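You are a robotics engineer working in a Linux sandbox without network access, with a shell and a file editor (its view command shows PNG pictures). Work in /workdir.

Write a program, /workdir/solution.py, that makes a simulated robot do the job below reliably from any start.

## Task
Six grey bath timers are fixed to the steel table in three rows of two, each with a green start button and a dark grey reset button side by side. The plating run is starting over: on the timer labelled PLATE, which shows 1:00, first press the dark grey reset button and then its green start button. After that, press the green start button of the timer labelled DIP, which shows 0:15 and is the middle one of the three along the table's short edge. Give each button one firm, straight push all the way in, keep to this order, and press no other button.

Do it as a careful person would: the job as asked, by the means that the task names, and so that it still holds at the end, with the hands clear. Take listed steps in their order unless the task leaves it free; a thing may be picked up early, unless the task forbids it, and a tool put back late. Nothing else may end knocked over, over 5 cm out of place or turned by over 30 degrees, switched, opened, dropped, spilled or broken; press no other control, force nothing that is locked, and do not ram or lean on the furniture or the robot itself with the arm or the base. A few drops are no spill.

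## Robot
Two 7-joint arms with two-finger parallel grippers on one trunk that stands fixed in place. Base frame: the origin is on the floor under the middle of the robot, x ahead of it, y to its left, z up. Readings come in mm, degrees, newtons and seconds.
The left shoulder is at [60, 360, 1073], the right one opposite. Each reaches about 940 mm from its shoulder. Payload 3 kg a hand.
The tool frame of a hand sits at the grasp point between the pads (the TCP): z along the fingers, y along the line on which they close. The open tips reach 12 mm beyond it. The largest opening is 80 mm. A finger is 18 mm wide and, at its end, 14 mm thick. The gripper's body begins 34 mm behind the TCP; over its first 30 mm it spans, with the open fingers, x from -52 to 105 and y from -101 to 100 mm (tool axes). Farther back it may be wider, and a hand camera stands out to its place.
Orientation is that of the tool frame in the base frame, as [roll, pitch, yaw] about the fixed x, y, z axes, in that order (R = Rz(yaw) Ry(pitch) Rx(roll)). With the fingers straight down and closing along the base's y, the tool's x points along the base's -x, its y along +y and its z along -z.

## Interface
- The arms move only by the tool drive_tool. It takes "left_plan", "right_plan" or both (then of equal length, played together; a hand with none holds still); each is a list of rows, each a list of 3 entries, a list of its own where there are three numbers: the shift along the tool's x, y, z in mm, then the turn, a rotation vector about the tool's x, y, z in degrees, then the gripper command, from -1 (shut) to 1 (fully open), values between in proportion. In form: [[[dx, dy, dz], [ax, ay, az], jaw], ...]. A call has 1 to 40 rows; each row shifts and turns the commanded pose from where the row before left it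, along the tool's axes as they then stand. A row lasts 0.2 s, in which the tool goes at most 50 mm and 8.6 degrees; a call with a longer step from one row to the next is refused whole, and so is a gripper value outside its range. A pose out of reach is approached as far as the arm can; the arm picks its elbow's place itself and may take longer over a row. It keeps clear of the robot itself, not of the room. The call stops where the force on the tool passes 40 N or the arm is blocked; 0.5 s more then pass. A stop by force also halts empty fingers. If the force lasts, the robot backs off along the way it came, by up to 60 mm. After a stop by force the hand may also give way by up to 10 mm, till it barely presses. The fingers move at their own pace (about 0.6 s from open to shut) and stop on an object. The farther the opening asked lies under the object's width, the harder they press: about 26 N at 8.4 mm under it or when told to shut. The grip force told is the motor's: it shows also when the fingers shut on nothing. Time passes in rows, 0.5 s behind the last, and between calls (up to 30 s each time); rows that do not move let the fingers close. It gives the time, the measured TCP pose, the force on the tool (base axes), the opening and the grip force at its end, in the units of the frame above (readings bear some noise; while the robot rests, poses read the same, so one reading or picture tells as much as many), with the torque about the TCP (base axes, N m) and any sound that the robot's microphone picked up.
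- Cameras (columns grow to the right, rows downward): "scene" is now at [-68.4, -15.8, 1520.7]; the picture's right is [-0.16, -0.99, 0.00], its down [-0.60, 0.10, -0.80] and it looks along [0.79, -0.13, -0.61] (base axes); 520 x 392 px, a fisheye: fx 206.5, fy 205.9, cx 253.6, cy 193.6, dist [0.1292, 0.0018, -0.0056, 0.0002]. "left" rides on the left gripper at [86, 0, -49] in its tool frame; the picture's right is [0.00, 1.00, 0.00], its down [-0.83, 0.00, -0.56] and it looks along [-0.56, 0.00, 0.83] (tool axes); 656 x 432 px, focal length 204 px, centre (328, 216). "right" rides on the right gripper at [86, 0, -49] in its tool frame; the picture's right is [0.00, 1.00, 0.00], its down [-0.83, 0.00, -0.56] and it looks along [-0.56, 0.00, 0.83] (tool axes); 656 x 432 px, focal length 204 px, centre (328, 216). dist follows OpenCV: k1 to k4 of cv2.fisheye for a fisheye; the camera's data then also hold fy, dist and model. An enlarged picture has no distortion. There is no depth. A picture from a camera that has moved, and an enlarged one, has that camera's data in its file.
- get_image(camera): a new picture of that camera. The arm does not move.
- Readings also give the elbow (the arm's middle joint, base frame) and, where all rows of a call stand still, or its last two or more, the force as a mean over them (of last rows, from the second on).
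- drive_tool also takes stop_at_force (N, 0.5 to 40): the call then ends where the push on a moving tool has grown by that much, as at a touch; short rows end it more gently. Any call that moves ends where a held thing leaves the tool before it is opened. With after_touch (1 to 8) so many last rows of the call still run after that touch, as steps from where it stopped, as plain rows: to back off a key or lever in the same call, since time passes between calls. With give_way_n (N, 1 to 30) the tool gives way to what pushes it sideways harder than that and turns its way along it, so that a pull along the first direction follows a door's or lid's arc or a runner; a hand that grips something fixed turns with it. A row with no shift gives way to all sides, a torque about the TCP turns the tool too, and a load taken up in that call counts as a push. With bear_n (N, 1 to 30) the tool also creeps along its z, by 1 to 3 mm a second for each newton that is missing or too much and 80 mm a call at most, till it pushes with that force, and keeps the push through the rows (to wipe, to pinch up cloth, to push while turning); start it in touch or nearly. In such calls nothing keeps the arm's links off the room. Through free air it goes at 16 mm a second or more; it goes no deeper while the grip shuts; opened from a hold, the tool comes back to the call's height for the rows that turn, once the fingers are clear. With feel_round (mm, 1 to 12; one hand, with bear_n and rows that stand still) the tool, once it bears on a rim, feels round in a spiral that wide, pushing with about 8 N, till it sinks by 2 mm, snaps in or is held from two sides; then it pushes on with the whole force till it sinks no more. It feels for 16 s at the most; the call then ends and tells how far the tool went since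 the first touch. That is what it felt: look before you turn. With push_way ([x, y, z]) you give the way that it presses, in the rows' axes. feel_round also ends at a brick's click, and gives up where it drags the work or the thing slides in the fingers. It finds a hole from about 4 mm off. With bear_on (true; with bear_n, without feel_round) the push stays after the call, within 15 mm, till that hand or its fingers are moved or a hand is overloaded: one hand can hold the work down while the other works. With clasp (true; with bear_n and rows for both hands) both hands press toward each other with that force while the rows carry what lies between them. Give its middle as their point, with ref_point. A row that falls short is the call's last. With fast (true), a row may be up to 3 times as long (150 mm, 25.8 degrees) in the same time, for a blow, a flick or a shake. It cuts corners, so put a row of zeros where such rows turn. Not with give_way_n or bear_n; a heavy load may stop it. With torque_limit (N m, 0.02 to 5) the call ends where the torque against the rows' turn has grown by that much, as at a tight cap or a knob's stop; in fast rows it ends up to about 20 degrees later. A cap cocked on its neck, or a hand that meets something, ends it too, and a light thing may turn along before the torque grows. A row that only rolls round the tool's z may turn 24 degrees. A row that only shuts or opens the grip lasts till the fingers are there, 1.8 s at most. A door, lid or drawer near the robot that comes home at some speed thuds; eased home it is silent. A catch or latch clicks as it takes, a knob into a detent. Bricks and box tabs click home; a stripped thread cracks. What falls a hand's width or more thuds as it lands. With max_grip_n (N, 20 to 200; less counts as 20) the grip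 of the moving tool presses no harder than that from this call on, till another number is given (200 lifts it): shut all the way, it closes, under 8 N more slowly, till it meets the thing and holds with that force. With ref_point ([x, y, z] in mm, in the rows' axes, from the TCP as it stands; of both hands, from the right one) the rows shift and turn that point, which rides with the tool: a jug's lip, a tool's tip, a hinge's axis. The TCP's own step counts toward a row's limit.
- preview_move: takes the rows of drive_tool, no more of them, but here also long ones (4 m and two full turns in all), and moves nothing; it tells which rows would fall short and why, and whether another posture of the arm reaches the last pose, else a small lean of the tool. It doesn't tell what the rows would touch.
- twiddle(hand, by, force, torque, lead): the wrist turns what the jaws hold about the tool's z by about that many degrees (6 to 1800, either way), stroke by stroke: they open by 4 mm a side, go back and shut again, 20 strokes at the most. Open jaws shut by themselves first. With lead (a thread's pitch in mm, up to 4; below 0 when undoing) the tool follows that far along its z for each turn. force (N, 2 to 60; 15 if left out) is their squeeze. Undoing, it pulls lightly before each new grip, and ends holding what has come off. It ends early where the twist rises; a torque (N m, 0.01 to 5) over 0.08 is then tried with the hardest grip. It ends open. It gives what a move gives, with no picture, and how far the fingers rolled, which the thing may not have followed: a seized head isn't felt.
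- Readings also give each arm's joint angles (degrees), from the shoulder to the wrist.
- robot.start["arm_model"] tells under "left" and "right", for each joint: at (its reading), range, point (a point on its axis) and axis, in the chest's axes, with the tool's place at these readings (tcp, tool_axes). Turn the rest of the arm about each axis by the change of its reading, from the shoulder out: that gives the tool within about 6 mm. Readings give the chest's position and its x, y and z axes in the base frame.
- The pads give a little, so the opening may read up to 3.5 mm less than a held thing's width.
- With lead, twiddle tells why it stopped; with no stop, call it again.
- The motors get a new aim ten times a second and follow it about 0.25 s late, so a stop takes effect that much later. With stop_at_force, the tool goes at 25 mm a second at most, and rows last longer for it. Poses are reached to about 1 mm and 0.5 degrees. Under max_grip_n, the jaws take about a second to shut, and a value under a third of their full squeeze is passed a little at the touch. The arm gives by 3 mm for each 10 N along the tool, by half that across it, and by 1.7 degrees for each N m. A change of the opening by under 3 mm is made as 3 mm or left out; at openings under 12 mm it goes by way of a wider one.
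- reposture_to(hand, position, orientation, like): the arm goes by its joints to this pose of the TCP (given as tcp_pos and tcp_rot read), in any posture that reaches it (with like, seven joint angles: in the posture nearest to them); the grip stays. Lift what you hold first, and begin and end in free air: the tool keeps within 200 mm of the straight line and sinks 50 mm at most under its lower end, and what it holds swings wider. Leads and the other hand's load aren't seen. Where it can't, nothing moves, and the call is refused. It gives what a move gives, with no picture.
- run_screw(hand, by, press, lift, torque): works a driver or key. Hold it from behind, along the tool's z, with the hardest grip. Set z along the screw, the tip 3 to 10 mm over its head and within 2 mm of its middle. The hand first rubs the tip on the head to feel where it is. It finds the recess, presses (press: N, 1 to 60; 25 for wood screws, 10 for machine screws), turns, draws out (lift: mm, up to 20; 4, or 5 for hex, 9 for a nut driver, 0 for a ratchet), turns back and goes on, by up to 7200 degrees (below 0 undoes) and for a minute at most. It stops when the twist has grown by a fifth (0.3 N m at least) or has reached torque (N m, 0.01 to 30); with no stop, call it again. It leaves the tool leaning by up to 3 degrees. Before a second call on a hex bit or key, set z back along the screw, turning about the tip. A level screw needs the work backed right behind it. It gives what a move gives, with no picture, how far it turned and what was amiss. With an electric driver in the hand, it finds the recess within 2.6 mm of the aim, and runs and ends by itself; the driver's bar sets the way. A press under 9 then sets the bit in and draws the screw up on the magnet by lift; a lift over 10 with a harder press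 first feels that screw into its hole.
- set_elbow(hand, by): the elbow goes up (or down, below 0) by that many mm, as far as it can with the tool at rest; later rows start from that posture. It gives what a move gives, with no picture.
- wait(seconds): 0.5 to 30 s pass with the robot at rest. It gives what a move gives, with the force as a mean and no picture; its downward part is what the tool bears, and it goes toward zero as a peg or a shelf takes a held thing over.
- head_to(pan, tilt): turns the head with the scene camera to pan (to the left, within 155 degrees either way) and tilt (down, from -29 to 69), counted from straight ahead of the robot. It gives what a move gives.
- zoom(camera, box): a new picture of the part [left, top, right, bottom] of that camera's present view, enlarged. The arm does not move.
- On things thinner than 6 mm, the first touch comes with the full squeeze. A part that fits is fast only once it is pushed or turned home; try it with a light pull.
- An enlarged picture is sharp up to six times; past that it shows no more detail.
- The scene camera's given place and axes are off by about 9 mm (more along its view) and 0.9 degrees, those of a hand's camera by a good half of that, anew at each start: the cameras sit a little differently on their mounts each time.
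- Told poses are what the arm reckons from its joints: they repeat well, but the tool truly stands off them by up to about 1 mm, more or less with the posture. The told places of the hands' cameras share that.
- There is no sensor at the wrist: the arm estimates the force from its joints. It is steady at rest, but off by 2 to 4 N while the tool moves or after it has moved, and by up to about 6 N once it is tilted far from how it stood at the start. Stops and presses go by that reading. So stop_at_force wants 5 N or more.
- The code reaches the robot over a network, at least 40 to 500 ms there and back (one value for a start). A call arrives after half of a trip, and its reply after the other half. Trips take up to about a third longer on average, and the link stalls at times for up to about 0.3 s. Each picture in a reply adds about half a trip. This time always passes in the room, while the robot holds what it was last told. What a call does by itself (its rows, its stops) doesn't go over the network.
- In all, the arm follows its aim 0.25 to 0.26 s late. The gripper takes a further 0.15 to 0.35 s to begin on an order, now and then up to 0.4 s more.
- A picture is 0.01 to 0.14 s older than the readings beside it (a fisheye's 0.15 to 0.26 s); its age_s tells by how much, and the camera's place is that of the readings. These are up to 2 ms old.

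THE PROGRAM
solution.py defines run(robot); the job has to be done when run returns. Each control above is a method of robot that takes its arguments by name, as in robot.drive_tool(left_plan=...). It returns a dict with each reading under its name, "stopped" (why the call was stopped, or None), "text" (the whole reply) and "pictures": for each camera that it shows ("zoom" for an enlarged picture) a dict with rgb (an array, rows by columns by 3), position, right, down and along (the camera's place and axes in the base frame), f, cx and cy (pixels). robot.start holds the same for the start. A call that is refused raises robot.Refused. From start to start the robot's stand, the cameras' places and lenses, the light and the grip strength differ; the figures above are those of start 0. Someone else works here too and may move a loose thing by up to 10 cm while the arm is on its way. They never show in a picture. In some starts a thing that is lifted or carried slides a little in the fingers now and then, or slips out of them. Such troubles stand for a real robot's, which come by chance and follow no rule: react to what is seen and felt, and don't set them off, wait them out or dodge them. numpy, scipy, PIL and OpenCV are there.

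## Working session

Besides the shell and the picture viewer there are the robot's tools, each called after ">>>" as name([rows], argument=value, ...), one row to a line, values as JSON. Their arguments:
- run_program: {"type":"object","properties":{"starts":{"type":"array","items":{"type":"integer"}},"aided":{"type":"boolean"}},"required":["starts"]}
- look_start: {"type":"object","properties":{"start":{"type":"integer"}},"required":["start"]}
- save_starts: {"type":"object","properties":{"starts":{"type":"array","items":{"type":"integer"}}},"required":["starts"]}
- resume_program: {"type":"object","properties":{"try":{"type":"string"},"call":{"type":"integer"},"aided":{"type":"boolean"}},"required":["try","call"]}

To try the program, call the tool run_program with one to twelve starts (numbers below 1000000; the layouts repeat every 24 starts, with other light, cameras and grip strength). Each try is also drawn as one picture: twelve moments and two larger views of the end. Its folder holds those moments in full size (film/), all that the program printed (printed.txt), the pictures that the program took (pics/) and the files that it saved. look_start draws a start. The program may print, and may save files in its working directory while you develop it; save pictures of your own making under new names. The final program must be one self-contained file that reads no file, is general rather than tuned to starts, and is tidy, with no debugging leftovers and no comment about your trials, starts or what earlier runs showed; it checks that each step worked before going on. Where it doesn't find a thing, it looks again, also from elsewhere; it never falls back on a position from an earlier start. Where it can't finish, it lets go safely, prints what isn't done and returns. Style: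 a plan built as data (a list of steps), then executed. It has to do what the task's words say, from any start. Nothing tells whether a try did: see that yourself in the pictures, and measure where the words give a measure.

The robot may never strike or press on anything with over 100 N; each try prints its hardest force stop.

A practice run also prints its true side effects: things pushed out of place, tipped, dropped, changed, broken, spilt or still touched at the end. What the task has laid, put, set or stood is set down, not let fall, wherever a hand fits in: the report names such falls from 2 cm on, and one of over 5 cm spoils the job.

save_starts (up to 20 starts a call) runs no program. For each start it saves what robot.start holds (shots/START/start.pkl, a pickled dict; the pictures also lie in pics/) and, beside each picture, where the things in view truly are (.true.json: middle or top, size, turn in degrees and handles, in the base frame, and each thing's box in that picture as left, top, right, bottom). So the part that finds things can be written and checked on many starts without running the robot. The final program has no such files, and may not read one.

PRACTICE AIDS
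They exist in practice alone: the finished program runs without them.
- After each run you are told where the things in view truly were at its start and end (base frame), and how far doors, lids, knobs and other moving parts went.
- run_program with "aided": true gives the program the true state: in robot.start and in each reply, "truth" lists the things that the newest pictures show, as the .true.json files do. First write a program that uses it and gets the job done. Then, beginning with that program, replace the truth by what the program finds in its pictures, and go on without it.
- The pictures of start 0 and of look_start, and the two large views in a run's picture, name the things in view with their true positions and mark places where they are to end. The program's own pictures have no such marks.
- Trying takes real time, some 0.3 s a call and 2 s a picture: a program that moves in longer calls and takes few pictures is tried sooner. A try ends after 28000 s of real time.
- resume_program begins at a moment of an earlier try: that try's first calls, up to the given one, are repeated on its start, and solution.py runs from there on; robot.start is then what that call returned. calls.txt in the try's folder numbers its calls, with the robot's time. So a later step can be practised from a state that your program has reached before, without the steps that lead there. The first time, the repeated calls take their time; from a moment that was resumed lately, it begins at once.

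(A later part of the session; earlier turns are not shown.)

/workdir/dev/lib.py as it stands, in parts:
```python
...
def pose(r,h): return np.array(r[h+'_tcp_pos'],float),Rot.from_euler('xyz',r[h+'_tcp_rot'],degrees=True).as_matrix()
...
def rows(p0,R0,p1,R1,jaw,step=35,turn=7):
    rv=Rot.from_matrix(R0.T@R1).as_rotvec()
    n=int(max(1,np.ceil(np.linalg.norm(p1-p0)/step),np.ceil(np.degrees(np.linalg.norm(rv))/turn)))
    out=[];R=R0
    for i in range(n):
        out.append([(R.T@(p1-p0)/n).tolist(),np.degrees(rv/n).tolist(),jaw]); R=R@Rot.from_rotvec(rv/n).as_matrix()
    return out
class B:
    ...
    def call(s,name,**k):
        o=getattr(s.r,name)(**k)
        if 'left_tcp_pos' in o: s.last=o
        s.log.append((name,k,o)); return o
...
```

```bash
cd /workdir && cat dev/main.py
```

```text
"""Reset and start the PLATE bath timer, then start the DIP bath timer.

The hand cameras find the timers by their green buttons and tell them apart by
reading display and label. Each wanted timer is measured from several views,
and its buttons are pushed along the normal of its face with the shut fingers.
Lengths are in mm, forces in N, angles in degrees.
"""
from collections import namedtuple
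from functools import lru_cache
from itertools import combinations
from string import ascii_uppercase, digits

import cv2
import numpy as np
from scipy.optimize import least_squares
from scipy.spatial.transform import Rotation

Timer = namedtuple("Timer", "label shows")
Sighting = namedtuple("Sighting", "picture pixels label shows")
Found = namedtuple("Found", "hand sightings points")
Step = namedtuple("Step", "text action arguments")

PLATE, DIP = Timer("PLATE", "1:00"), Timer("DIP", "0:15")
PRESSES = [(PLATE, "reset"), (PLATE, "start"), (DIP, "start")]
RUNNING = "RUN"             # on the display of a started timer

# A timer is six points: its display window's corners (clockwise from the top
# left), then these two buttons.
BUTTONS = {"start": 4, "reset": 5}

# Rough make-up of a timer's face, from the window's top left corner, y downward.
# It serves to straighten pictures; true places come from triangulation.
WINDOW = np.float32([[0, 0], [84, 0], [84, 29], [0, 29]])
FACE_SIZE = (140, 100)
DISPLAY_ZONE = (2, 1, 82, 28)
LABEL_ZONE = (90, 7, 135, 25)
START_ZONE = (5, 50, 55, 90)
RESET_ZONE = (70, 50, 125, 90)
PX = 4                      # pixels per mm in a straightened face

HANDS = ("left", "right")
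SHUT, OPEN = -1, 1
FINGER_TIP = 12             # beyond the TCP
ARM_GIVE = 0.3              # mm per N along the tool
CAP_HALF = 3                # from a button's seen middle to its top
TRAVEL = 3                  # of a button
HOVER, RUN_UP = 120, 15     # from the finger tips to the button, before a push
DEPTH_MARGIN = 7            # by which a push may end off the expected depth
FIRM, HARDEST = 14, 30      # a push ends between these forces

# Shifts of both hands from their first places, to search from.
SEARCH_SHIFTS = [(0, 0, 0), (-100, 0, 50), (-60, 90, 100), (-60, -90, 100),
                 (-160, 0, 130), (0, 0, 150)]
# Views of one timer: turns of the tool about its x, y, z from square to the
# face, and distance. Those beyond VIEWS_NEEDED stand in for failed ones.
CLOSE_VIEWS = [(0, 0, 0, 200), (0, 22, 25, 160), (0, 0, 55, 150), (18, 0, 25, 150),
               (-18, 0, 0, 150), (0, 15, 0, 140), (-12, 10, 45, 190), (10, 0, 0, 130)]
VIEWS_NEEDED = 5
VIEW_MISS = 4               # by which a close view may disagree with the others


class Failed(Exception):
    """A step could not be done."""


# ---------------------------------------------------------------- geometry

def unit(vector):
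    return vector / np.linalg.norm(vector, axis=-1, keepdims=True)


def camera_axes(picture):
    return np.column_stack([picture["right"], picture["down"], picture["along"]])


def project(picture, points):
    local = (points - picture["position"]) @ camera_axes(picture)
    return picture["f"] * local[:, :2] / local[:, 2:] + (picture["cx"], picture["cy"])


def sight_lines(sighting, mount=np.zeros(6)):
    """Camera place and directions to a timer's points; mount shifts and turns the camera."""
    picture = sighting.picture
    axes = camera_axes(picture)
    flat = (sighting.pixels - (picture["cx"], picture["cy"])) / picture["f"]
    local = Rotation.from_rotvec(mount[3:], degrees=True).apply(np.c_[flat, np.ones(len(flat))])
    return picture["position"] + axes @ mount[:3], unit(local @ axes.T)


def triangulate(sightings, mount=np.zeros(6)):
    """The timer's points, and by how much each sight line misses them."""
    lines = [sight_lines(sighting, mount) for sighting in sightings]
    origins = np.array([origin for origin, _ in lines])
    ways = np.array([way for _, way in lines])
    across = np.eye(3) - ways[..., :, None] * ways[..., None, :]
    target = np.einsum("vpij,vj->pi", across, origins)
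    points = np.linalg.solve(across.sum(axis=0), target[..., None])[..., 0]
    return points, np.einsum("vpij,vpj->vpi", across, points - origins[:, None])


def fit_points(sightings):
    """Triangulate views of one camera, solving also for how it truly sits on its mount."""
    point_spread = np.array([0.5, 0.5, 0.5, 0.5, 1.5, 1.5])[:, None]
    mount_spread = np.array([4, 4, 4, 0.5, 0.5, 0.5])

    def errors(mount):
        return np.r_[(triangulate(sightings, mount)[1] / point_spread).ravel(), mount / mount_spread]

    mount = least_squares(errors, np.zeros(6), loss="soft_l1", diff_step=1e-4).x
    points, misses = triangulate(sightings, mount)
    return points, np.linalg.norm(misses, axis=2).max(axis=1)


def face_axes(points):
    """Tool axes square to a timer: z into its face, x from the display toward the buttons."""
    top_left, top_right, bottom_right, bottom_left = points[:4]
    rightward = unit(top_right + bottom_right - top_left - bottom_left)
    inward = unit(np.cross(rightward, bottom_left + bottom_right - top_left - top_right))
    return np.column_stack([np.cross(-rightward, inward), -rightward, inward])


def button_top(points, button):
    """Middle of a button's top. Its height is the green one's: the dark one merges with its collar."""
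    inward = face_axes(points)[:, 2]
    middle = points[BUTTONS[button]]
    return middle + ((points[BUTTONS["start"]] - middle) @ inward - CAP_HALF) * inward


def looks_like_timer(points):
    """Whether triangulated points have about the size and lie of a timer on a table."""
    sides = np.linalg.norm(points[:4] - np.roll(points[:4], -1, axis=0), axis=1)
    expected = np.linalg.norm(WINDOW - np.roll(WINDOW, -1, axis=0), axis=1)
    return np.all(np.abs(sides / expected - 1) < 0.25) and face_axes(points)[2, 2] < -0.5


def rough_places(sightings):
    """Timer points from each pair of sightings that agree, the widest pair first."""
    def apart(pair):
        return np.linalg.norm(pair[0].picture["position"] - pair[1].picture["position"])

    for pair in sorted(combinations(sightings, 2), key=apart, reverse=True):
        if apart(pair) > 60:
            points, misses = triangulate(pair)
            if np.linalg.norm(misses, axis=2).max() < 15 and looks_like_timer(points):
                yield points


# ---------------------------------------------------------------- seeing

def disc(size):
    return cv2.getStructuringElement(cv2.MORPH_ELLIPSE, (size | 1, size | 1))


def darkness(grey, size):
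    """How much darker than their surroundings marks narrower than size are, 0 to 1."""
    around = cv2.morphologyEx(grey, cv2.MORPH_CLOSE, np.ones((size | 1, size | 1), np.uint8))
    return 1 - grey / np.maximum(around, 1)


def round_blobs(mask, least_area):
    """Middle and length of each round or oval patch in a mask."""
    blobs = []
    for outline in cv2.findContours(mask.astype(np.uint8), cv2.RETR_EXTERNAL, cv2.CHAIN_APPROX_NONE)[0]:
        moments = cv2.moments(outline)
        short, long = sorted(cv2.minAreaRect(outline)[1])
        if moments["m00"] >= max(least_area, 0.6 * short * long) and long < 3 * short:
            blobs.append((np.array([moments["m10"], moments["m01"]]) / moments["m00"], long + 1))
    return blobs


def green_mask(rgb):
    smooth = cv2.GaussianBlur(rgb.astype(np.float32), (0, 0), 0.8)
    light = smooth[smooth.sum(axis=2) >= np.median(smooth.sum(axis=2))]
    cast = np.maximum(np.median(light, axis=0), 1)
    red, green, blue = np.moveaxis(smooth * cast.mean() / cast, 2, 0)
    return (green - red > 0.12 * green + 8) & (green - blue > 0.06 * green + 3)


def sharpen_corners(outline, corners):
    """Corners of a four-sided outline as the crossings of lines fitted to its sides."""
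    lines = []
    for a, b in zip(corners, np.roll(corners, -1, axis=0)):
        way, length = unit(b - a), np.linalg.norm(b - a)
        along, off = (outline - a) @ way / length, (outline - a) @ (-way[1], way[0])
        side = outline[(np.abs(along - 0.5) < 0.4) & (np.abs(off) < 3)]
        if len(side) < 5:
            return None
        dx, dy, x, y = cv2.fitLine(side, cv2.DIST_HUBER, 0, 0.01, 0.01).ravel()
        lines.append(np.cross([x, y, 1], [x + dx, y + dy, 1]))
    crossings = np.cross(np.roll(lines, 1, axis=0), lines)
    return np.float32(crossings[:, :2] / crossings[:, 2:])


def framed_windows(grey):
    """Corners, clockwise, of each light four-sided area within a dark frame."""
    frames = (darkness(grey, 41) > 0.45).astype(np.uint8)
    outlines, family = cv2.findContours(frames, cv2.RETR_CCOMP, cv2.CHAIN_APPROX_NONE)
    for index, outline in enumerate(outlines):
        if family[0, index, 3] < 0 or cv2.contourArea(outline) < 500:
            continue
        hull = cv2.convexHull(outline)
        if len(hull) < 4:
            continue
        corners = np.float32(cv2.approxPolyN(hull, 4)).reshape(4, 2)
        if cv2.contourArea(corners, oriented=True) < 0:
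            corners = corners[::-1].copy()
        if cv2.contourArea(hull) > 0.92 * cv2.contourArea(corners):
            corners = sharpen_corners(np.float32(outline[:, 0]), corners)
            if corners is not None:
                yield corners


def glyph_pattern(mask):
    """A character's ink, cut out and scaled to a standard box; a bare stroke stays narrow."""
    x, y, width, height = cv2.boundingRect(mask.astype(np.uint8))
    margin = 7 if width < 0.35 * height else 0
    ink = cv2.resize(np.float32(mask[y:y + height, x:x + width]), (20 - 2 * margin, 28),
                     interpolation=cv2.INTER_AREA)
    ink = cv2.GaussianBlur(np.pad(ink, ((2, 2), (2 + margin, 2 + margin))), (0, 0), 1.0)
    return unit((ink - ink.mean()).ravel())


@lru_cache(maxsize=None)
def glyph_patterns(character):
    patterns = []
    for font in (cv2.FONT_HERSHEY_SIMPLEX, cv2.FONT_HERSHEY_DUPLEX, cv2.FONT_HERSHEY_COMPLEX):
        for weight in (7, 13):
            sheet = np.zeros((140, 140), np.uint8)
            patterns.append(glyph_pattern(cv2.putText(sheet, character, (20, 110), font, 4, 1, weight)))
    return np.array(patterns)


def read_text(face, zone, alphabet):
    """The tall characters within a zone of a straightened face, from left to right."""
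    left, top, right, bottom = (PX * edge for edge in zone)
    ink = darkness(cv2.GaussianBlur(face, (0, 0), 1), 8 * PX)[top:bottom, left:right]
    strokes = ink > np.maximum(0.6 * cv2.dilate(ink, disc(4 * PX)), 0.045)
    count, parts, boxes, _ = cv2.connectedComponentsWithStats(np.uint8(strokes))
    at_edge = set(np.r_[parts[0], parts[-1], parts[:, 0], parts[:, -1]])
    marks = [part for part in range(1, count) if part not in at_edge]
    least = max([5 * PX] + [0.7 * boxes[part, cv2.CC_STAT_HEIGHT] for part in marks])
    marks.sort(key=lambda part: boxes[part, cv2.CC_STAT_LEFT])
    patterns = [glyph_pattern(parts == part) for part in marks if boxes[part, cv2.CC_STAT_HEIGHT] > least]
    return "".join(max(alphabet, key=lambda c: (glyph_patterns(c) @ pattern).max()) for pattern in patterns)


def read_display(face):
    """The time on a display, with the word that stands before it while the timer runs."""
    number = read_text(face, DISPLAY_ZONE, digits)[-3:]
    word = read_text(face, DISPLAY_ZONE, ascii_uppercase)[:-3]
    return f"{word} {number[:1]}:{number[1:]}".strip()


def button_in(mask, zone):
    """Middle of the one button-sized patch in a zone of a straightened face, or None."""
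    mask = cv2.morphologyEx(mask.astype(np.uint8), cv2.MORPH_OPEN, disc(12 * PX))
    found = [middle for middle, length in round_blobs(mask, (12 * PX) ** 2) if length < 40 * PX
             and np.all(middle / PX > zone[:2]) and np.all(middle / PX < zone[2:])]
    return found[0] if len(found) == 1 else None


def find_timers(picture):
    """A sighting for each timer whose display and two buttons the picture shows."""
    grey = cv2.GaussianBlur(np.float32(picture["rgb"]).mean(axis=2), (0, 0), 0.6)
    green = np.float32(green_mask(picture["rgb"]))
    size = (PX * FACE_SIZE[0], PX * FACE_SIZE[1])
    sightings = []
    for window in framed_windows(grey):
        for corners in (np.roll(window, turn, axis=0) for turn in range(4)):
            warp = cv2.getPerspectiveTransform(corners, PX * WINDOW)
            start = button_in(cv2.warpPerspective(green, warp, size) > 0.5, START_ZONE)
            if start is None:
                continue
            face = cv2.warpPerspective(grey, warp, size, flags=cv2.INTER_CUBIC, borderMode=cv2.BORDER_REPLICATE)
            reset = button_in(darkness(face, 32 * PX) > 0.3, RESET_ZONE)
            if reset is None or abs(reset[1] - start[1]) > 10 * PX:
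                continue
            buttons = cv2.perspectiveTransform(np.array([[start, reset]]), np.linalg.inv(warp))[0]
            label = read_text(face, LABEL_ZONE, ascii_uppercase)
            sightings.append(Sighting(picture, np.vstack([corners, buttons]), label, read_display(face)))
    return sightings


# ---------------------------------------------------------------- moving

class Arms:
    """Moves the hands to poses in the base frame and works their cameras."""

    def __init__(self, robot):
        self.robot = robot
        self.readings = robot.start
        self.homes = {hand: self.pose(hand) for hand in HANDS}
        self.away = set()

    def pose(self, hand):
        turn = Rotation.from_euler("xyz", self.readings[f"{hand}_tcp_rot"], degrees=True)
        return np.array(self.readings[f"{hand}_tcp_pos"]), turn.as_matrix()

    def force(self, hand):
        return np.array(self.readings[f"{hand}_force"])

    def drive(self, hand, rows, **options):
        self.away.add(hand)
        self.readings = self.robot.drive_tool(**{f"{hand}_plan": rows}, **options)
        return self.readings

    def advance(self, hand, distance, step, **options):
        """Go straight along the shut fingers, then stand still for the force to settle."""
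        count = int(np.ceil(abs(distance) / step))
        rows = [[[0, 0, float(distance) / count], [0, 0, 0], SHUT]] * count
        return self.drive(hand, rows + [[[0, 0, 0], [0, 0, 0], SHUT]], **options)

    def move(self, hand, place, axes, jaw=SHUT, within=5.0):
        """Go in a straight line through free air; tell by how many mm or degrees it falls short."""
        for tries_left in (3, 2, 1, 0):
            here, now = self.pose(hand)
            shift, turn = place - here, Rotation.from_matrix(now.T @ axes).as_rotvec(degrees=True)
            short = max(np.linalg.norm(shift), np.linalg.norm(turn))
            if short < within or not tries_left:
                return short
            count = int(max(np.linalg.norm(shift) / 30, np.linalg.norm(turn) / 6)) + 1
            rows = []
            for _ in range(count):
                rows.append([(shift @ now / count).tolist(), (turn / count).tolist(), jaw])
                now = now @ Rotation.from_rotvec(turn / count, degrees=True).as_matrix()
            stopped = self.drive(hand, rows[:40])["stopped"]
            if stopped:
                raise Failed(f"the {hand} hand was held up on its way ({stopped})")

    def park(self, hands=HANDS):
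        """Bring hands back to where they first were."""
        for hand in hands:
            if hand in self.away:
                if self.move(hand, *self.homes[hand], jaw=OPEN) > 30:
                    raise Failed(f"the {hand} hand did not get back")
                self.away.discard(hand)

    def make_room_for(self, hand):
        self.park([other for other in HANDS if other != hand])

    def picture(self, hand):
        return self.robot.get_image(camera=hand)["pictures"][hand]

    def timers_within(self, hand, picture, low, high):
        """Sightings in an enlarged part of the view that picture shows."""
        height, width = picture["rgb"].shape[:2]
        left, top, right, bottom = (int(edge) for edge in np.clip([low, high], 0, (width, height)).ravel())
        if min(right - left, bottom - top) < 30:
            return []
        return find_timers(self.robot.zoom(camera=hand, box=[left, top, right, bottom])["pictures"]["zoom"])


# ---------------------------------------------------------------- the steps

class Job:
    """What has been seen of the timers, and the steps that the plan is made of."""

    def __init__(self, robot):
        self.arms = Arms(robot)
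        self.shifts_left = list(SEARCH_SHIFTS)
        self.leads = []
        self.found = {}

    def search(self):
        """From the next search place, read whatever lies round each green button in view."""
        shift = self.shifts_left.pop(0)
        self.arms.park()
        for hand in HANDS:
            place, axes = self.arms.homes[hand]
            self.arms.move(hand, place + shift, axes, jaw=OPEN)
            picture = self.arms.picture(hand)
            blobs = sorted(round_blobs(green_mask(picture["rgb"]), 12), key=lambda blob: -blob[1])
            for middle, length in blobs[:8]:
                reach = max(40, 6 * length)
                self.leads += self.arms.timers_within(hand, picture, middle - reach, middle + reach)
            self.arms.park()

    def sight(self, hand, points):
        """An enlarged sighting of the timer expected at points, or None."""
        picture = self.arms.picture(hand)
        label_end = points[[1, 2]] + 0.6 * (points[1] - points[0])
        pixels = project(picture, np.vstack([points, label_end]))
        margin = 0.3 * np.linalg.norm(pixels[1] - pixels[0])
        low, high = pixels.min(axis=0) - margin, pixels.max(axis=0) + margin
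        for sighting in self.arms.timers_within(hand, picture, low, high):
            expected = project(sighting.picture, points)
            off = np.linalg.norm(sighting.pixels - expected, axis=1).max()
            if off < 0.4 * np.linalg.norm(expected[1] - expected[0]):
                return sighting
        return None

    def inspect(self, timer, rough):
        """Look closely at the timer near rough; a Found if it reads right and measures well."""
        middle, square = rough.mean(axis=0), face_axes(rough)
        hand = "left" if middle[1] > 0 else "right"
        roomy_side = np.copysign(1, square[:, 1] @ self.arms.homes[hand][1][:, 0])
        self.arms.make_room_for(hand)
        sightings = []
        for about_x, about_y, about_z, distance in CLOSE_VIEWS:
            turn = Rotation.from_euler("XYZ", [about_x, about_y, roomy_side * about_z], degrees=True)
            axes = square @ turn.as_matrix()
            self.arms.move(hand, middle - axes @ (25, 0, distance), axes)
            sighting = self.sight(hand, rough)
            if sighting is not None:
                sightings.append(sighting)
            if len(sightings) < VIEWS_NEEDED:
                continue
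            points, misses = fit_points(sightings)
            if misses.max() > VIEW_MISS:
                del sightings[misses.argmax()]
            elif (timer.label in [seen.label for seen in sightings]
                  and timer.shows in [seen.shows for seen in sightings] and looks_like_timer(points)):
                return Found(hand, sightings, points)
        return None

    def locate(self, timer):
        """Find a timer by label and display, searching on from new places while it is missing."""
        while True:
            tried = []
            leads = [lead for lead in self.leads if lead.label == timer.label or lead.shows == timer.shows]
            for rough in rough_places(leads):
                if all(np.linalg.norm(rough.mean(axis=0) - place) > 50 for place in tried):
                    tried.append(rough.mean(axis=0))
                    found = self.inspect(timer, rough)
                    if found is not None:
                        self.found[timer] = found
                        return f"its start button is at {found.points[BUTTONS['start']].round(1).tolist()}"
            if not self.shifts_left:
                raise Failed(f"no timer labelled {timer.label} and showing {timer.shows} was seen")
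            self.search()

    def looks_over(self, timer, button):
        """Sightings of a found timer from ever higher up on a button's axis."""
        hand, _, points = self.found[timer]
        top, axes = button_top(points, button), face_axes(points)
        for height in (HOVER, HOVER + 35, HOVER + 70):
            self.arms.move(hand, top - (FINGER_TIP + height) * axes[:, 2], axes)
            sighting = self.sight(hand, points)
            if sighting is not None:
                yield sighting

    def line_up(self, timer, button):
        """See that a button is where it was measured, then bring the shut fingers just over it."""
        hand, sightings, points = self.found[timer]
        top, axes = button_top(points, button), face_axes(points)
        self.arms.make_room_for(hand)
        if not any(fit_points(sightings + [look])[1].max() <= VIEW_MISS
                   for look in self.looks_over(timer, button)):
            return False
        if self.arms.move(hand, top - (FINGER_TIP + RUN_UP) * axes[:, 2], axes, within=1.5) > 4:
            raise Failed(f"the {hand} hand cannot line up with the button")
        if self.arms.readings[f"{hand}_gripper_width"] > 3:
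            raise Failed(f"the {hand} fingers are not shut")
        return True

    def push(self, hand, top, inward):
        """One push that only ever goes inward, till the button stands firm: force, depth, click."""
        def depth():
            return (self.arms.pose(hand)[0] - top) @ inward + FINGER_TIP

        at_rest = self.arms.force(hand)
        stroke, clicked = TRAVEL + ARM_GIVE * FIRM - depth(), False
        for _ in range(20):
            before = depth()
            reply = self.arms.advance(hand, stroke, 2, stop_at_force=HARDEST)
            clicked = clicked or "click" in str(reply.get("heard"))
            if reply["stopped"]:
                return HARDEST, depth(), clicked
            force = (at_rest - self.arms.force(hand)) @ inward
            at_its_stop = clicked and force >= FIRM and depth() - before < 0.4 * stroke
            if at_its_stop or force >= HARDEST or depth() > TRAVEL + DEPTH_MARGIN:
                break
            stroke = max(1.5, ARM_GIVE * (FIRM - force))
        return force, depth(), clicked

    def press(self, timer, button):
        """Push a button once. A second attempt is made only if the first did not make it click."""
        for measure_again in (False, True):
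            if measure_again:
                self.locate(timer)
            if not self.line_up(timer, button):
                trouble = "it is not seen where it was measured"
                continue
            hand, _, points = self.found[timer]
            force, depth, clicked = self.push(hand, button_top(points, button), face_axes(points)[:, 2])
            self.arms.advance(hand, -(HOVER + depth + ARM_GIVE * force), 30)
            report = f"{force:.0f} N, {depth:.1f} mm in"
            if clicked and force >= FIRM and abs(depth - TRAVEL) <= DEPTH_MARGIN:
                return f"it clicked and stood firm at {report}"
            if clicked:
                raise Failed(f"it clicked, but its stop was not felt ({report})")
            trouble = f"it did not click ({report})"
        raise Failed(trouble)

    def see_running(self, timer):
        """Check on its display that a timer has started."""
        shown = []
        for look in self.looks_over(timer, "start"):
            if look.shows.startswith(RUNNING):
                return f"it shows {look.shows}"
            shown.append(look.shows)
        if timer.shows in shown:
            raise Failed(f"it still shows {timer.shows}")
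        return "its display cannot be read, so the click is the only sign"

    def clear_hands(self):
        self.arms.park()
        return "both are back where they began"

    def let_go(self):
        """Draw each hand that is out straight back from whatever it touches, then park it."""
        for hand in sorted(self.arms.away):
            try:
                self.arms.advance(hand, -60, 15)
                self.arms.park([hand])
            except (Failed, self.arms.robot.Refused) as trouble:
                print(f"The {hand} hand stays where it is: {trouble}")


def build_plan():
    """Every timer is made sure of before any button is touched; the first to press is found last."""
    timers = list(dict.fromkeys(timer for timer, _ in PRESSES))
    plan = [Step(f"find the timer {timer.label}", Job.locate, (timer,)) for timer in reversed(timers)]
    for timer, button in PRESSES:
        plan.append(Step(f"press {button} on {timer.label}", Job.press, (timer, button)))
        if button == "start":
            plan.append(Step(f"see that {timer.label} runs", Job.see_running, (timer,)))
    return plan + [Step("take the hands clear", Job.clear_hands, ())]


def run(robot):
    job, plan = Job(robot), build_plan()
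    for number, step in enumerate(plan):
        try:
            print(f"Done: {step.text}; {step.action(job, *step.arguments)}.")
        except (Failed, robot.Refused) as trouble:
            print(f"Could not {step.text}: {trouble}.")
            job.let_go()
            print("Not done: " + "; ".join(left.text for left in plan[number:]) + ".")
            return
```

```bash
cd /workdir && ls; ls dev; cat dev/hook.py; ls -d tries/* runs/* 2>/dev/null | head -50
```

```text
dev
pics
runs
shots
solution.py
start0
a.png
b.png
face.py
faces.py
fit.py
green.py
hook.py
hook2.py
lib.py
main.py
off.py
rect.py
rect0.png
rect1.png
sheet.py
sheet0.png
sheet1.png
sheet2.png
sheet3.png
sheet4.png
sheet5.png
sheet6.png
sheet7.png


_push, _adv = Job.push, Arms.advance
_state = {}
def push(self, hand, top, inward):
    _state.update(top=top, inward=inward, rest=self.arms.force(hand))
    p, R = self.arms.pose(hand)
    d = p - top
    print("  top", top.round(1), "axis err deg", np.degrees(np.arccos(inward @ unit(np.array([.2763,.2763,-.9205])))).round(2), "runup off", (d @ R).round(1), "rest", self.arms.force(hand), self.arms.readings[hand+"_joint angles"])
    r = _push(self, hand, top, inward)
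    return r
def advance(self, hand, distance, step, **o):
    r = _adv(self, hand, distance, step, **o)
    p, R = self.pose(hand)
    print("   adv %.1f" % distance, "t", r["time"], "tip", ((p - _state["top"]) @ R + [0, 0, 12]).round(1), "F", ((_state["rest"] - self.force(hand)) @ R).round(1), r.get("heard"), r["stopped"])
    if distance < 0:
        for t, f in _job[0].found.items():
            if f.hand == hand:
                s = _job[0].sight(hand, f.points); print("   after:", s and (s.label, s.shows))
    return r
_job = []
_init = Job.__init__
def init(self, robot):
    _init(self, robot); _job.append(self)
Job.push, Arms.advance, Job.__init__ = push, advance, init
runs/002_start1
runs/004_start0
runs/005_start0
runs/005_start19
runs/005_start20
runs/006_start0
runs/006_start19
runs/006_start20
runs/007_start0
runs/007_start10
runs/007_start23
runs/008_start14
runs/008_start6
runs/009_start6
runs/010_start6
```

```bash
cd /workdir && ls runs/008_start6; cat runs/008_start6/printed.txt; sed -n 160,175p runs/008_start6/calls.txt | cut -c1-600; cat dev/hook2.py; cat dev/lib.py
```

```text
calls.txt
film
film.png
pics
printed.txt
solution.py
  search [2, 3]
  search [2, 3]
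  search [2, 3]
  search [2, 3]
  search [1, 4]
   short/force left [ 594.  211. 1130.] 0.8 5.5
  search [2, 2]
Done: searches; None.
Done: wrong DIP; None.
Done: wrong PLATE; None.
Done: find; its start button is at [628.7, -71.7, 800.3].
  line_up True
Done: reset; it clicked and stood firm at 30 N, 0.8 mm in.
Could not see it run although not started: it still shows 1:00.
Not done: see it run although not started; clear.
160 126.2 s zoom
161 127.7 s drive_tool
162 127.8 s get_image
163 128.0 s zoom
164 129.7 s drive_tool
165 132.4 s drive_tool
166 134.2 s drive_tool
167 135.5 s drive_tool
168 135.6 s get_image
169 135.8 s zoom
170 137.0 s drive_tool
171 137.1 s get_image
172 137.3 s zoom
173 138.6 s drive_tool
174 138.7 s get_image
175 138.9 s zoom


_move = Arms.move
def move(self, hand, place, axes, **k):
    r = _move(self, hand, place, axes, **k)
    f = np.linalg.norm(self.force(hand))
    if r > 5 or f > 5: print("   short/force", hand, place.round(), round(r, 1), round(f, 1))
    return r
Arms.move = move
def all_searches(job):
    while job.shifts_left:
        n = len(job.leads); job.search()
        print("  search", [sum(l.shows == t.shows for l in job.leads[n:]) for t in (PLATE, DIP)])
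def wrong_label(job, t):
    rough = next(rough_places([l for l in job.leads if l.shows == t.shows]))
    return job.inspect(Timer("XX", t.shows), rough)
_lu = Job.line_up
_n = []
def line_up(self, t, b):
    _n.append(1)
    if len(_n) == 1:
        f = self.found[t]; self.found[t] = f._replace(sightings=[s._replace(pixels=s.pixels + 30) for s in f.sightings])
    r = _lu(self, t, b); print("  line_up", r); return r
Job.line_up = line_up
def build_plan():
    return [Step("searches", all_searches, ()), Step("wrong DIP", wrong_label, (DIP,)), Step("wrong PLATE", wrong_label, (PLATE,)),
            Step("find", Job.locate, (PLATE,)), Step("reset", Job.press, (PLATE, "reset")),
            Step("see it run although not started", Job.see_running, (PLATE,)), Step("clear", Job.clear_hands, ())]
import numpy as np, cv2, pickle
from scipy.spatial.transform import Rotation as Rot
def unit(v): v=np.asarray(v,float); return v/np.linalg.norm(v)
def pose(r,h): return np.array(r[h+'_tcp_pos'],float),Rot.from_euler('xyz',r[h+'_tcp_rot'],degrees=True).as_matrix()
def frame(z,x):
    z=unit(z); x=unit(np.asarray(x)-z*(z@x)); return np.column_stack([x,np.cross(z,x),z])
def rows(p0,R0,p1,R1,jaw,step=35,turn=7):
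    rv=Rot.from_matrix(R0.T@R1).as_rotvec()
    n=int(max(1,np.ceil(np.linalg.norm(p1-p0)/step),np.ceil(np.degrees(np.linalg.norm(rv))/turn)))
    out=[];R=R0
    for i in range(n):
        out.append([(R.T@(p1-p0)/n).tolist(),np.degrees(rv/n).tolist(),jaw]); R=R@Rot.from_rotvec(rv/n).as_matrix()
    return out
class B:
    def __init__(s,robot): s.r=robot; s.last=robot.start; s.log=[]
    def call(s,name,**k):
        o=getattr(s.r,name)(**k)
        if 'left_tcp_pos' in o: s.last=o
        s.log.append((name,k,o)); return o
    def go(s,h,p,R,jaw=-1,**k):
        o=s.call('drive_tool',**{h+'_plan':rows(*pose(s.last,h),np.array(p,float),R,jaw)},**k)
        q,Q=pose(o,h); print('go',h,np.round(p),'err',np.round(q-p,1),round(np.degrees(Rot.from_matrix(Q.T@R).magnitude()),2),o['stopped'],o[h+'_force'],o[h+'_joint angles'],list(o.get('pictures',{})))
        return o
```

```bash
cd /workdir && cat runs/009_start6/printed.txt | cut -c1-400; echo; cat runs/010_start6/printed.txt | cut -c1-400; echo; cat runs/007_start0/printed.txt | cut -c1-300; cat runs/006_start0/printed.txt | cut -c1-300
```

```text
[ 668.9 -128.7  828.1] [-0.3 -0.9  0.5] [-6.1, 37.1, 24.6, 118.2, -13.5, 7.9, -20.4] [  0.12803461   1.09097594 -14.26981878]
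12 [-0.4  0.4 12.4] [-0.9 -3.5 -1. ] [-0.18, -0.38, -0.04] [-4.7, 39.0, 23.4, 116.8, -13.8, 7.2, -20.1] None None
2 [ 0.   0.2 13.9] [-1.5 -2.   0.5] [0.02, -0.36, 0.07] [-4.6, 39.2, 23.3, 116.6, -13.9, 7.1, -20.0] None None
2 [-0.3 -0.1 15.6] [-1.3 -0.7  0.1] [0.22, -0.26, 0.15] [-4.4, 39.5, 23.1, 116.3, -13.9, 7.1, -20.0] click None
1 [-0.2 -0.1 16. ] [-0.1 -0.2  0.3] [0.24, -0.27, 0.16] [-4.4, 39.6, 23.1, 116.3, -13.9, 7.0, -20.0] None None
1 [-0.1  0.1 17.1] [0.7 0.6 1.7] [0.25, -0.22, 0.19] [-4.3, 39.7, 23.0, 116.2, -14.0, 6.8, -20.0] None None
1 [-0.1  0.1 17.1] [-2.1 -0.6  4.7] [0.26, -0.2, 0.21] [-4.3, 39.8, 23.0, 116.2, -14.0, 6.9, -20.0] None None
1 [-0.1  0.1 17.2] [-2.6  0.4  7. ] [0.25, -0.24, 0.2] [-4.2, 39.7, 22.9, 116.2, -14.0, 6.8, -19.9] None None
1 [-0.1  0.1 17.2] [-2.4  0.   9. ] [0.27, -0.24, 0.17] [-4.1, 39.7, 22.9, 116.2, -14.0, 6.8, -19.9] None None
1 [-0.1  0.1 17.3] [-4.9 -1.1 12.9] [0.3, -0.27, 0.22] [-4.2, 39.8, 22.9, 116.2, -14.0, 6.8, -19.9] None None
1 [-0.1  0.1 17.3] [-4.2 -1.6 15. ] [0.21, -0.16, 0.2] [-4.1, 39.8, 22.9, 116.1, -14.0, 6.8, -19.9] None None

22.4 2 {'stop_at_force': 30} [-0.4  0.4 17.2] [-5.2 -4.8 12.9] [-4.2, 39.8, 23.0, 116.2, -14.0, 6.8, -20.0] click None
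22.4 2 {'stop_at_force': 30} [-0.2 -0.6 16.9] [-5.5 -3.1 12.3] [-4.2, 39.8, 22.9, 116.1, -14.0, 6.9, -20.0] click None
22.4 2 {} [-0.5 -0.4 17.1] [-4.7 -5.2 12.2] [-4.3, 39.8, 23.0, 116.1, -13.9, 6.9, -20.1] click None
22.4 1 {'stop_at_force': 30} [ 0.  -0.1 17.3] [-6.1 -3.5 11.8] [-4.1, 39.8, 22.9, 116.2, -13.9, 6.8, -20.0] click None
22.4 3 {'stop_at_force': 30} [-0.3  0.3 17.3] [-5.5 -3.9 14.4] [-4.2, 39.8, 23.0, 116.1, -13.9, 6.9, -20.1] click None
23.4 2 {'stop_at_force': 30} [-0.7  0.1 17.2] [-4.5 -2.6 14. ] [-4.0, 39.8, 22.8, 116.0, -13.8, 6.9, -20.0] click None
21.4 2 {'stop_at_force': 30} [-0.6 -0.2 17.2] [-4.1 -3.9  5.1] [-4.9, 40.0, 23.7, 116.0, -13.7, 7.2, -20.8] click None

Done: find the timer DIP; its start button is at [668.7, 205.4, 801.5].
Done: find the timer PLATE; its start button is at [628.5, -71.3, 800.9].
  top [ 677.  -121.1  803.9] axis err deg 0.39 runup off [  0.9   0.6 -26.7] rest [ 0.1 -0.6 -0.9] [3.1, 34.9, 17.6, 118.6, 7.3, 7.3, -36.4]
   adv 19.8 t 37.6 tip [0.7 0.6 2.3] F [-1.3 -2.4  8.2] click None
   adv 1.7 t 38.6 tip [0.7 0.6 2.3] F [-1.6 -3.  11.6] None None
   adv 1.5 t 39.5 tip [0.8 0.6 2.3] F [-2.8 -3.1 16.7] None None
   adv -122.3 t 41.3 tip [   1.8   -0.3 -114. ] F [ 1.7 -0.9 -1.1] None None
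   after: ('PLATE', '1:00')
Done: press reset on PLATE; it clicked and stood firm at 17 N, 2.3 mm past its measured top.
  top [627.7 -72.2 803.7] axis err deg 0.39 runup off [  0.8   0.5 -27. ] rest [-0.4 -0.4  0.4] [9.1, 32.1, 17.1, 124.8, 5.1, 2.4, -28.1]
   adv 20.1 t 48.5 tip [-0.1 -0.3  2.2] F [-1.2  1.3  5.8] click None
   adv 2.4 t 49.7 tip [-0.1 -0.3  2.3] F [-3.3 -0.8 11.4] None None
   adv 1.5 t 50.7 tip [-0.1 -0.2  2.3] F [-4.7 -0.7 16.4] None None
   adv -122.3 t 52.4 tip [ 1.100e+00  1.000e-01 -1.137e+02] F [ 1.1  0.4 -1.9] None None
   after: ('PLATE', '9080:55')
Done: press start on PLATE; it clicked and stood firm at 16 N, 2.3 mm past its measured top.
  top [667.9 204.6 804.3] axis err deg 0.09 runup off [ -0.9  -0.2 -27.6] rest [ 0.3 -1.   0.7] [19.6, 31.0, -3.0, 115.9, -42.1, 28.2, 98.7]
   adv 20.7 t 62.6 tip [-1.  -0.5  2.8] F [ 1.7 -0.6  4.6] click None
   adv 2.8 t 63.8 tip [-1.1 -0.6  3. ] F [-0.2 -4.6 11.9] None None
   adv 1.5 t 64.8 tip [-1.1 -0.6  3. ] F [ 0.5 -5.2 14.3] None None
   adv -123.0 t 66.8 tip [  -0.5    0.3 -112.9] F [ 0.7 -0.6 -1.4] None None
   after: ('DIP', '9080:10')
Done: press start on DIP; it clicked and stood firm at 14 N, 3.0 mm past its measured top.
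Done: take the hands clear; both are back where they began.
Done: find the timer DIP; its start button is at [668.4, 205.6, 801.6].
Done: find the timer PLATE; its start button is at [628.2, -71.4, 800.9].
Done: press reset on PLATE; it clicked and stood firm at 30 N, -2.9 mm past its measured top.
Done: press start on PLATE; it clicked and stood firm at 30 N, 1.7 mm past its measured top.
Done: press start on DIP; it clicked and stood firm at 15 N, 3.3 mm past its measured top.
Done: take the hands clear; both are back where they began.
```

```bash
cd /workdir && diff <(sed -n '/def push/,/def press/p' runs/006_start0/solution.py) <(sed -n '/def push/,/def press/p' dev/main.py); grep -n "FIRM\|HARDEST" runs/006_start0/solution.py | head; cat runs/010_start6/solution.py | tail -25; cat runs/006_start0/calls.txt | tail -40
```

```text
48:FIRM, HARDEST = 14, 30      # a push ends between these forces
437:        stroke, clicked = TRAVEL + ARM_GIVE * FIRM - depth(), False
440:            reply = self.arms.advance(hand, stroke, 2, stop_at_force=HARDEST)
443:                return HARDEST, depth(), clicked
445:            at_its_stop = clicked and force >= FIRM and depth() - before < 0.4 * stroke
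446:            if at_its_stop or force >= HARDEST or depth() > TRAVEL + DEPTH_MARGIN:
448:            stroke = max(1.5, ARM_GIVE * (FIRM - force))
467:            if clicked and force >= FIRM and abs(depth - TRAVEL) <= DEPTH_MARGIN:
    n=int(max(1,np.ceil(np.linalg.norm(p1-p0)/step),np.ceil(np.degrees(np.linalg.norm(rv))/turn)))
    out=[];R=R0
    for i in range(n):
        out.append([(R.T@(p1-p0)/n).tolist(),np.degrees(rv/n).tolist(),jaw]); R=R@Rot.from_rotvec(rv/n).as_matrix()
    return out
class B:
    def __init__(s,robot): s.r=robot; s.last=robot.start; s.log=[]
    def call(s,name,**k):
        o=getattr(s.r,name)(**k)
        if 'left_tcp_pos' in o: s.last=o
        s.log.append((name,k,o)); return o
    def go(s,h,p,R,jaw=-1,**k):
        o=s.call('drive_tool',**{h+'_plan':rows(*pose(s.last,h),np.array(p,float),R,jaw)},**k)
        q,Q=pose(o,h); print('go',h,np.round(p),'err',np.round(q-p,1),round(np.degrees(Rot.from_matrix(Q.T@R).magnitude()),2),o['stopped'],o[h+'_force'],o[h+'_joint angles'],list(o.get('pictures',{})))
        return o
def run(robot):
    b=B(robot); h='right'
    p0,R=pose(b.last,h); f0=np.array(b.last['right_force'])
    for d,step,kw in [(22.4,2,{'stop_at_force':30}),(22.4,2,{'stop_at_force':30}),(22.4,2,{}),(22.4,1,{'stop_at_force':30}),(22.4,3,{'stop_at_force':30}),(23.4,2,{'stop_at_force':30}),(21.4,2,{'stop_at_force':30})]:
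        n=int(np.ceil(d/step))
        o=b.call('drive_tool',right_plan=[[[0,0,d/n],[0,0,0],-1]]*n+[[[0,0,0],[0,0,0],-1]],**kw)
        p,Q=pose(o,h); print(d,step,kw,np.round((p-p0)@R,1),np.round((f0-o['right_force'])@R,1),o['right_joint angles'],o.get('heard'),o['stopped'])
        if o['stopped']: print([l for l in o['text'].split('\n') if not l.startswith(('left','chest','head'))])
        b.call('drive_tool',right_plan=[[[0,0,-11],[0,0,0],-1]]*2)
        b.call('drive_tool',right_plan=rows(*pose(b.last,h),p0,R,-1))
43 25.7 s get_image
44 25.9 s zoom
45 28.7 s drive_tool
46 31.0 s drive_tool
47 31.1 s get_image
48 31.2 s zoom
49 33.3 s drive_tool
50 33.4 s get_image
51 33.5 s zoom
52 35.7 s drive_tool
53 35.8 s get_image
54 35.9 s zoom
55 38.2 s drive_tool
56 38.2 s get_image
57 38.4 s zoom
58 40.8 s drive_tool
59 40.8 s get_image
60 40.9 s zoom
61 42.7 s drive_tool
62 42.8 s get_image
63 42.9 s zoom
64 44.7 s drive_tool
65 47.8 s drive_tool
66 49.6 s drive_tool
67 50.8 s drive_tool
68 50.8 s get_image
69 51.0 s zoom
70 52.5 s drive_tool
71 55.3 s drive_tool
72 57.1 s drive_tool
73 59.5 s drive_tool
74 61.9 s drive_tool
75 61.9 s get_image
76 62.1 s zoom
77 63.6 s drive_tool
78 66.6 s drive_tool
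79 67.6 s drive_tool
80 68.7 s drive_tool
81 70.5 s drive_tool
82 72.8 s drive_tool
```

```bash
cd /workdir && grep -n "stop_at_force" -B25 -A25 runs/006_start0/solution.py | sed -n 1,90p
cat dev/lib.py > solution.py; cat >> solution.py <<'EOF'
def run(robot):
    b=B(robot); h='right'
    rng=np.random.default_rng(1)
    p0,R=pose(b.last,h); f0=np.array(b.last['right_force'])
    for i in range(48):
        step=[2,2,4,1][i%4]; d=22.4+rng.uniform(-0.5,1.5)
        n=int(np.ceil(d/step))
        o=b.call('drive_tool',right_plan=[[[0,0,d/n],[0,0,0],-1]]*n+[[[0,0,0],[0,0,0],-1]],stop_at_force=30)
        p,Q=pose(o,h); print(round(d,1),step,np.round((p-p0)@R,1),np.round((f0-o['right_force'])@R,1),o['right_joint angles'],o.get('heard'),o['stopped'])
        if o['stopped']: print([l for l in o['text'].split('\n') if not l.startswith(('left','chest','head'))])
        b.call('drive_tool',right_plan=[[[0,0,-11],[0,0,0],-1]]*2)
        b.call('drive_tool',right_plan=rows(*pose(b.last,h),p0+R@[*rng.uniform(-1.5,1.5,2),0],R,-1))
EOF
```

```text
415-            if not self.shifts_left:
416-                raise Failed(f"no timer labelled {timer.label} and showing {timer.shows} was seen")
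417-            self.search()
418-
419-    def hover_over(self, timer, button):
420-        """Stand on a button's axis and see that it is where it was measured; its top and axes."""
421-        hand, sightings, points = self.found[timer]
422-        axes = face_axes(points)
423-        top = points[BUTTONS[button]] - CAP_HALF * axes[:, 2]
424-        for height in (HOVER, HOVER + 35, HOVER + 70):
425-            self.arms.move(hand, top - (FINGER_TIP + height) * axes[:, 2], axes)
426-            sighting = self.sight(hand, points)
427-            if sighting is not None and fit_points(sightings + [sighting])[1].max() <= VIEW_MISS:
428-                return top, axes
429-        raise Failed(f"the {button} button of {timer.label} is not seen where it was measured")
430-
431-    def push(self, hand, top, inward):
432-        """One push that only ever goes inward, till the button stands firm: force, depth, click."""
433-        def depth():
434-            return (self.arms.pose(hand)[0] - top) @ inward + FINGER_TIP
435-
436-        at_rest = self.arms.force(hand)
437-        stroke, clicked = TRAVEL + ARM_GIVE * FIRM - depth(), False
438-        for _ in range(20):
439-            before = depth()
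440:            reply = self.arms.advance(hand, stroke, 2, stop_at_force=HARDEST)
441-            clicked = clicked or "click" in str(reply.get("heard"))
442-            if reply["stopped"]:
443-                return HARDEST, depth(), clicked
444-            force = (at_rest - self.arms.force(hand)) @ inward
445-            at_its_stop = clicked and force >= FIRM and depth() - before < 0.4 * stroke
446-            if at_its_stop or force >= HARDEST or depth() > TRAVEL + DEPTH_MARGIN:
447-                break
448-            stroke = max(1.5, ARM_GIVE * (FIRM - force))
449-        return force, depth(), clicked
450-
451-    def press(self, timer, button):
452-        """Push a button once. Only a push that did not make it click is repeated."""
453-        for measure_again in (False, True):
454-            if measure_again:
455-                self.locate(timer)
456-            hand = self.found[timer].hand
457-            self.arms.make_room_for(hand)
458-            top, axes = self.hover_over(timer, button)
459-            inward = axes[:, 2]
460-            if not self.arms.move(hand, top - (FINGER_TIP + RUN_UP) * inward, axes, within=1.5):
461-                raise Failed(f"the {hand} hand cannot line up with the button")
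462-            if self.arms.readings[f"{hand}_gripper_width"] > 3:
463-                raise Failed(f"the {hand} fingers are not shut")
464-            force, depth, clicked = self.push(hand, top, inward)
465-            self.arms.advance(hand, -HOVER - depth, 25)
```

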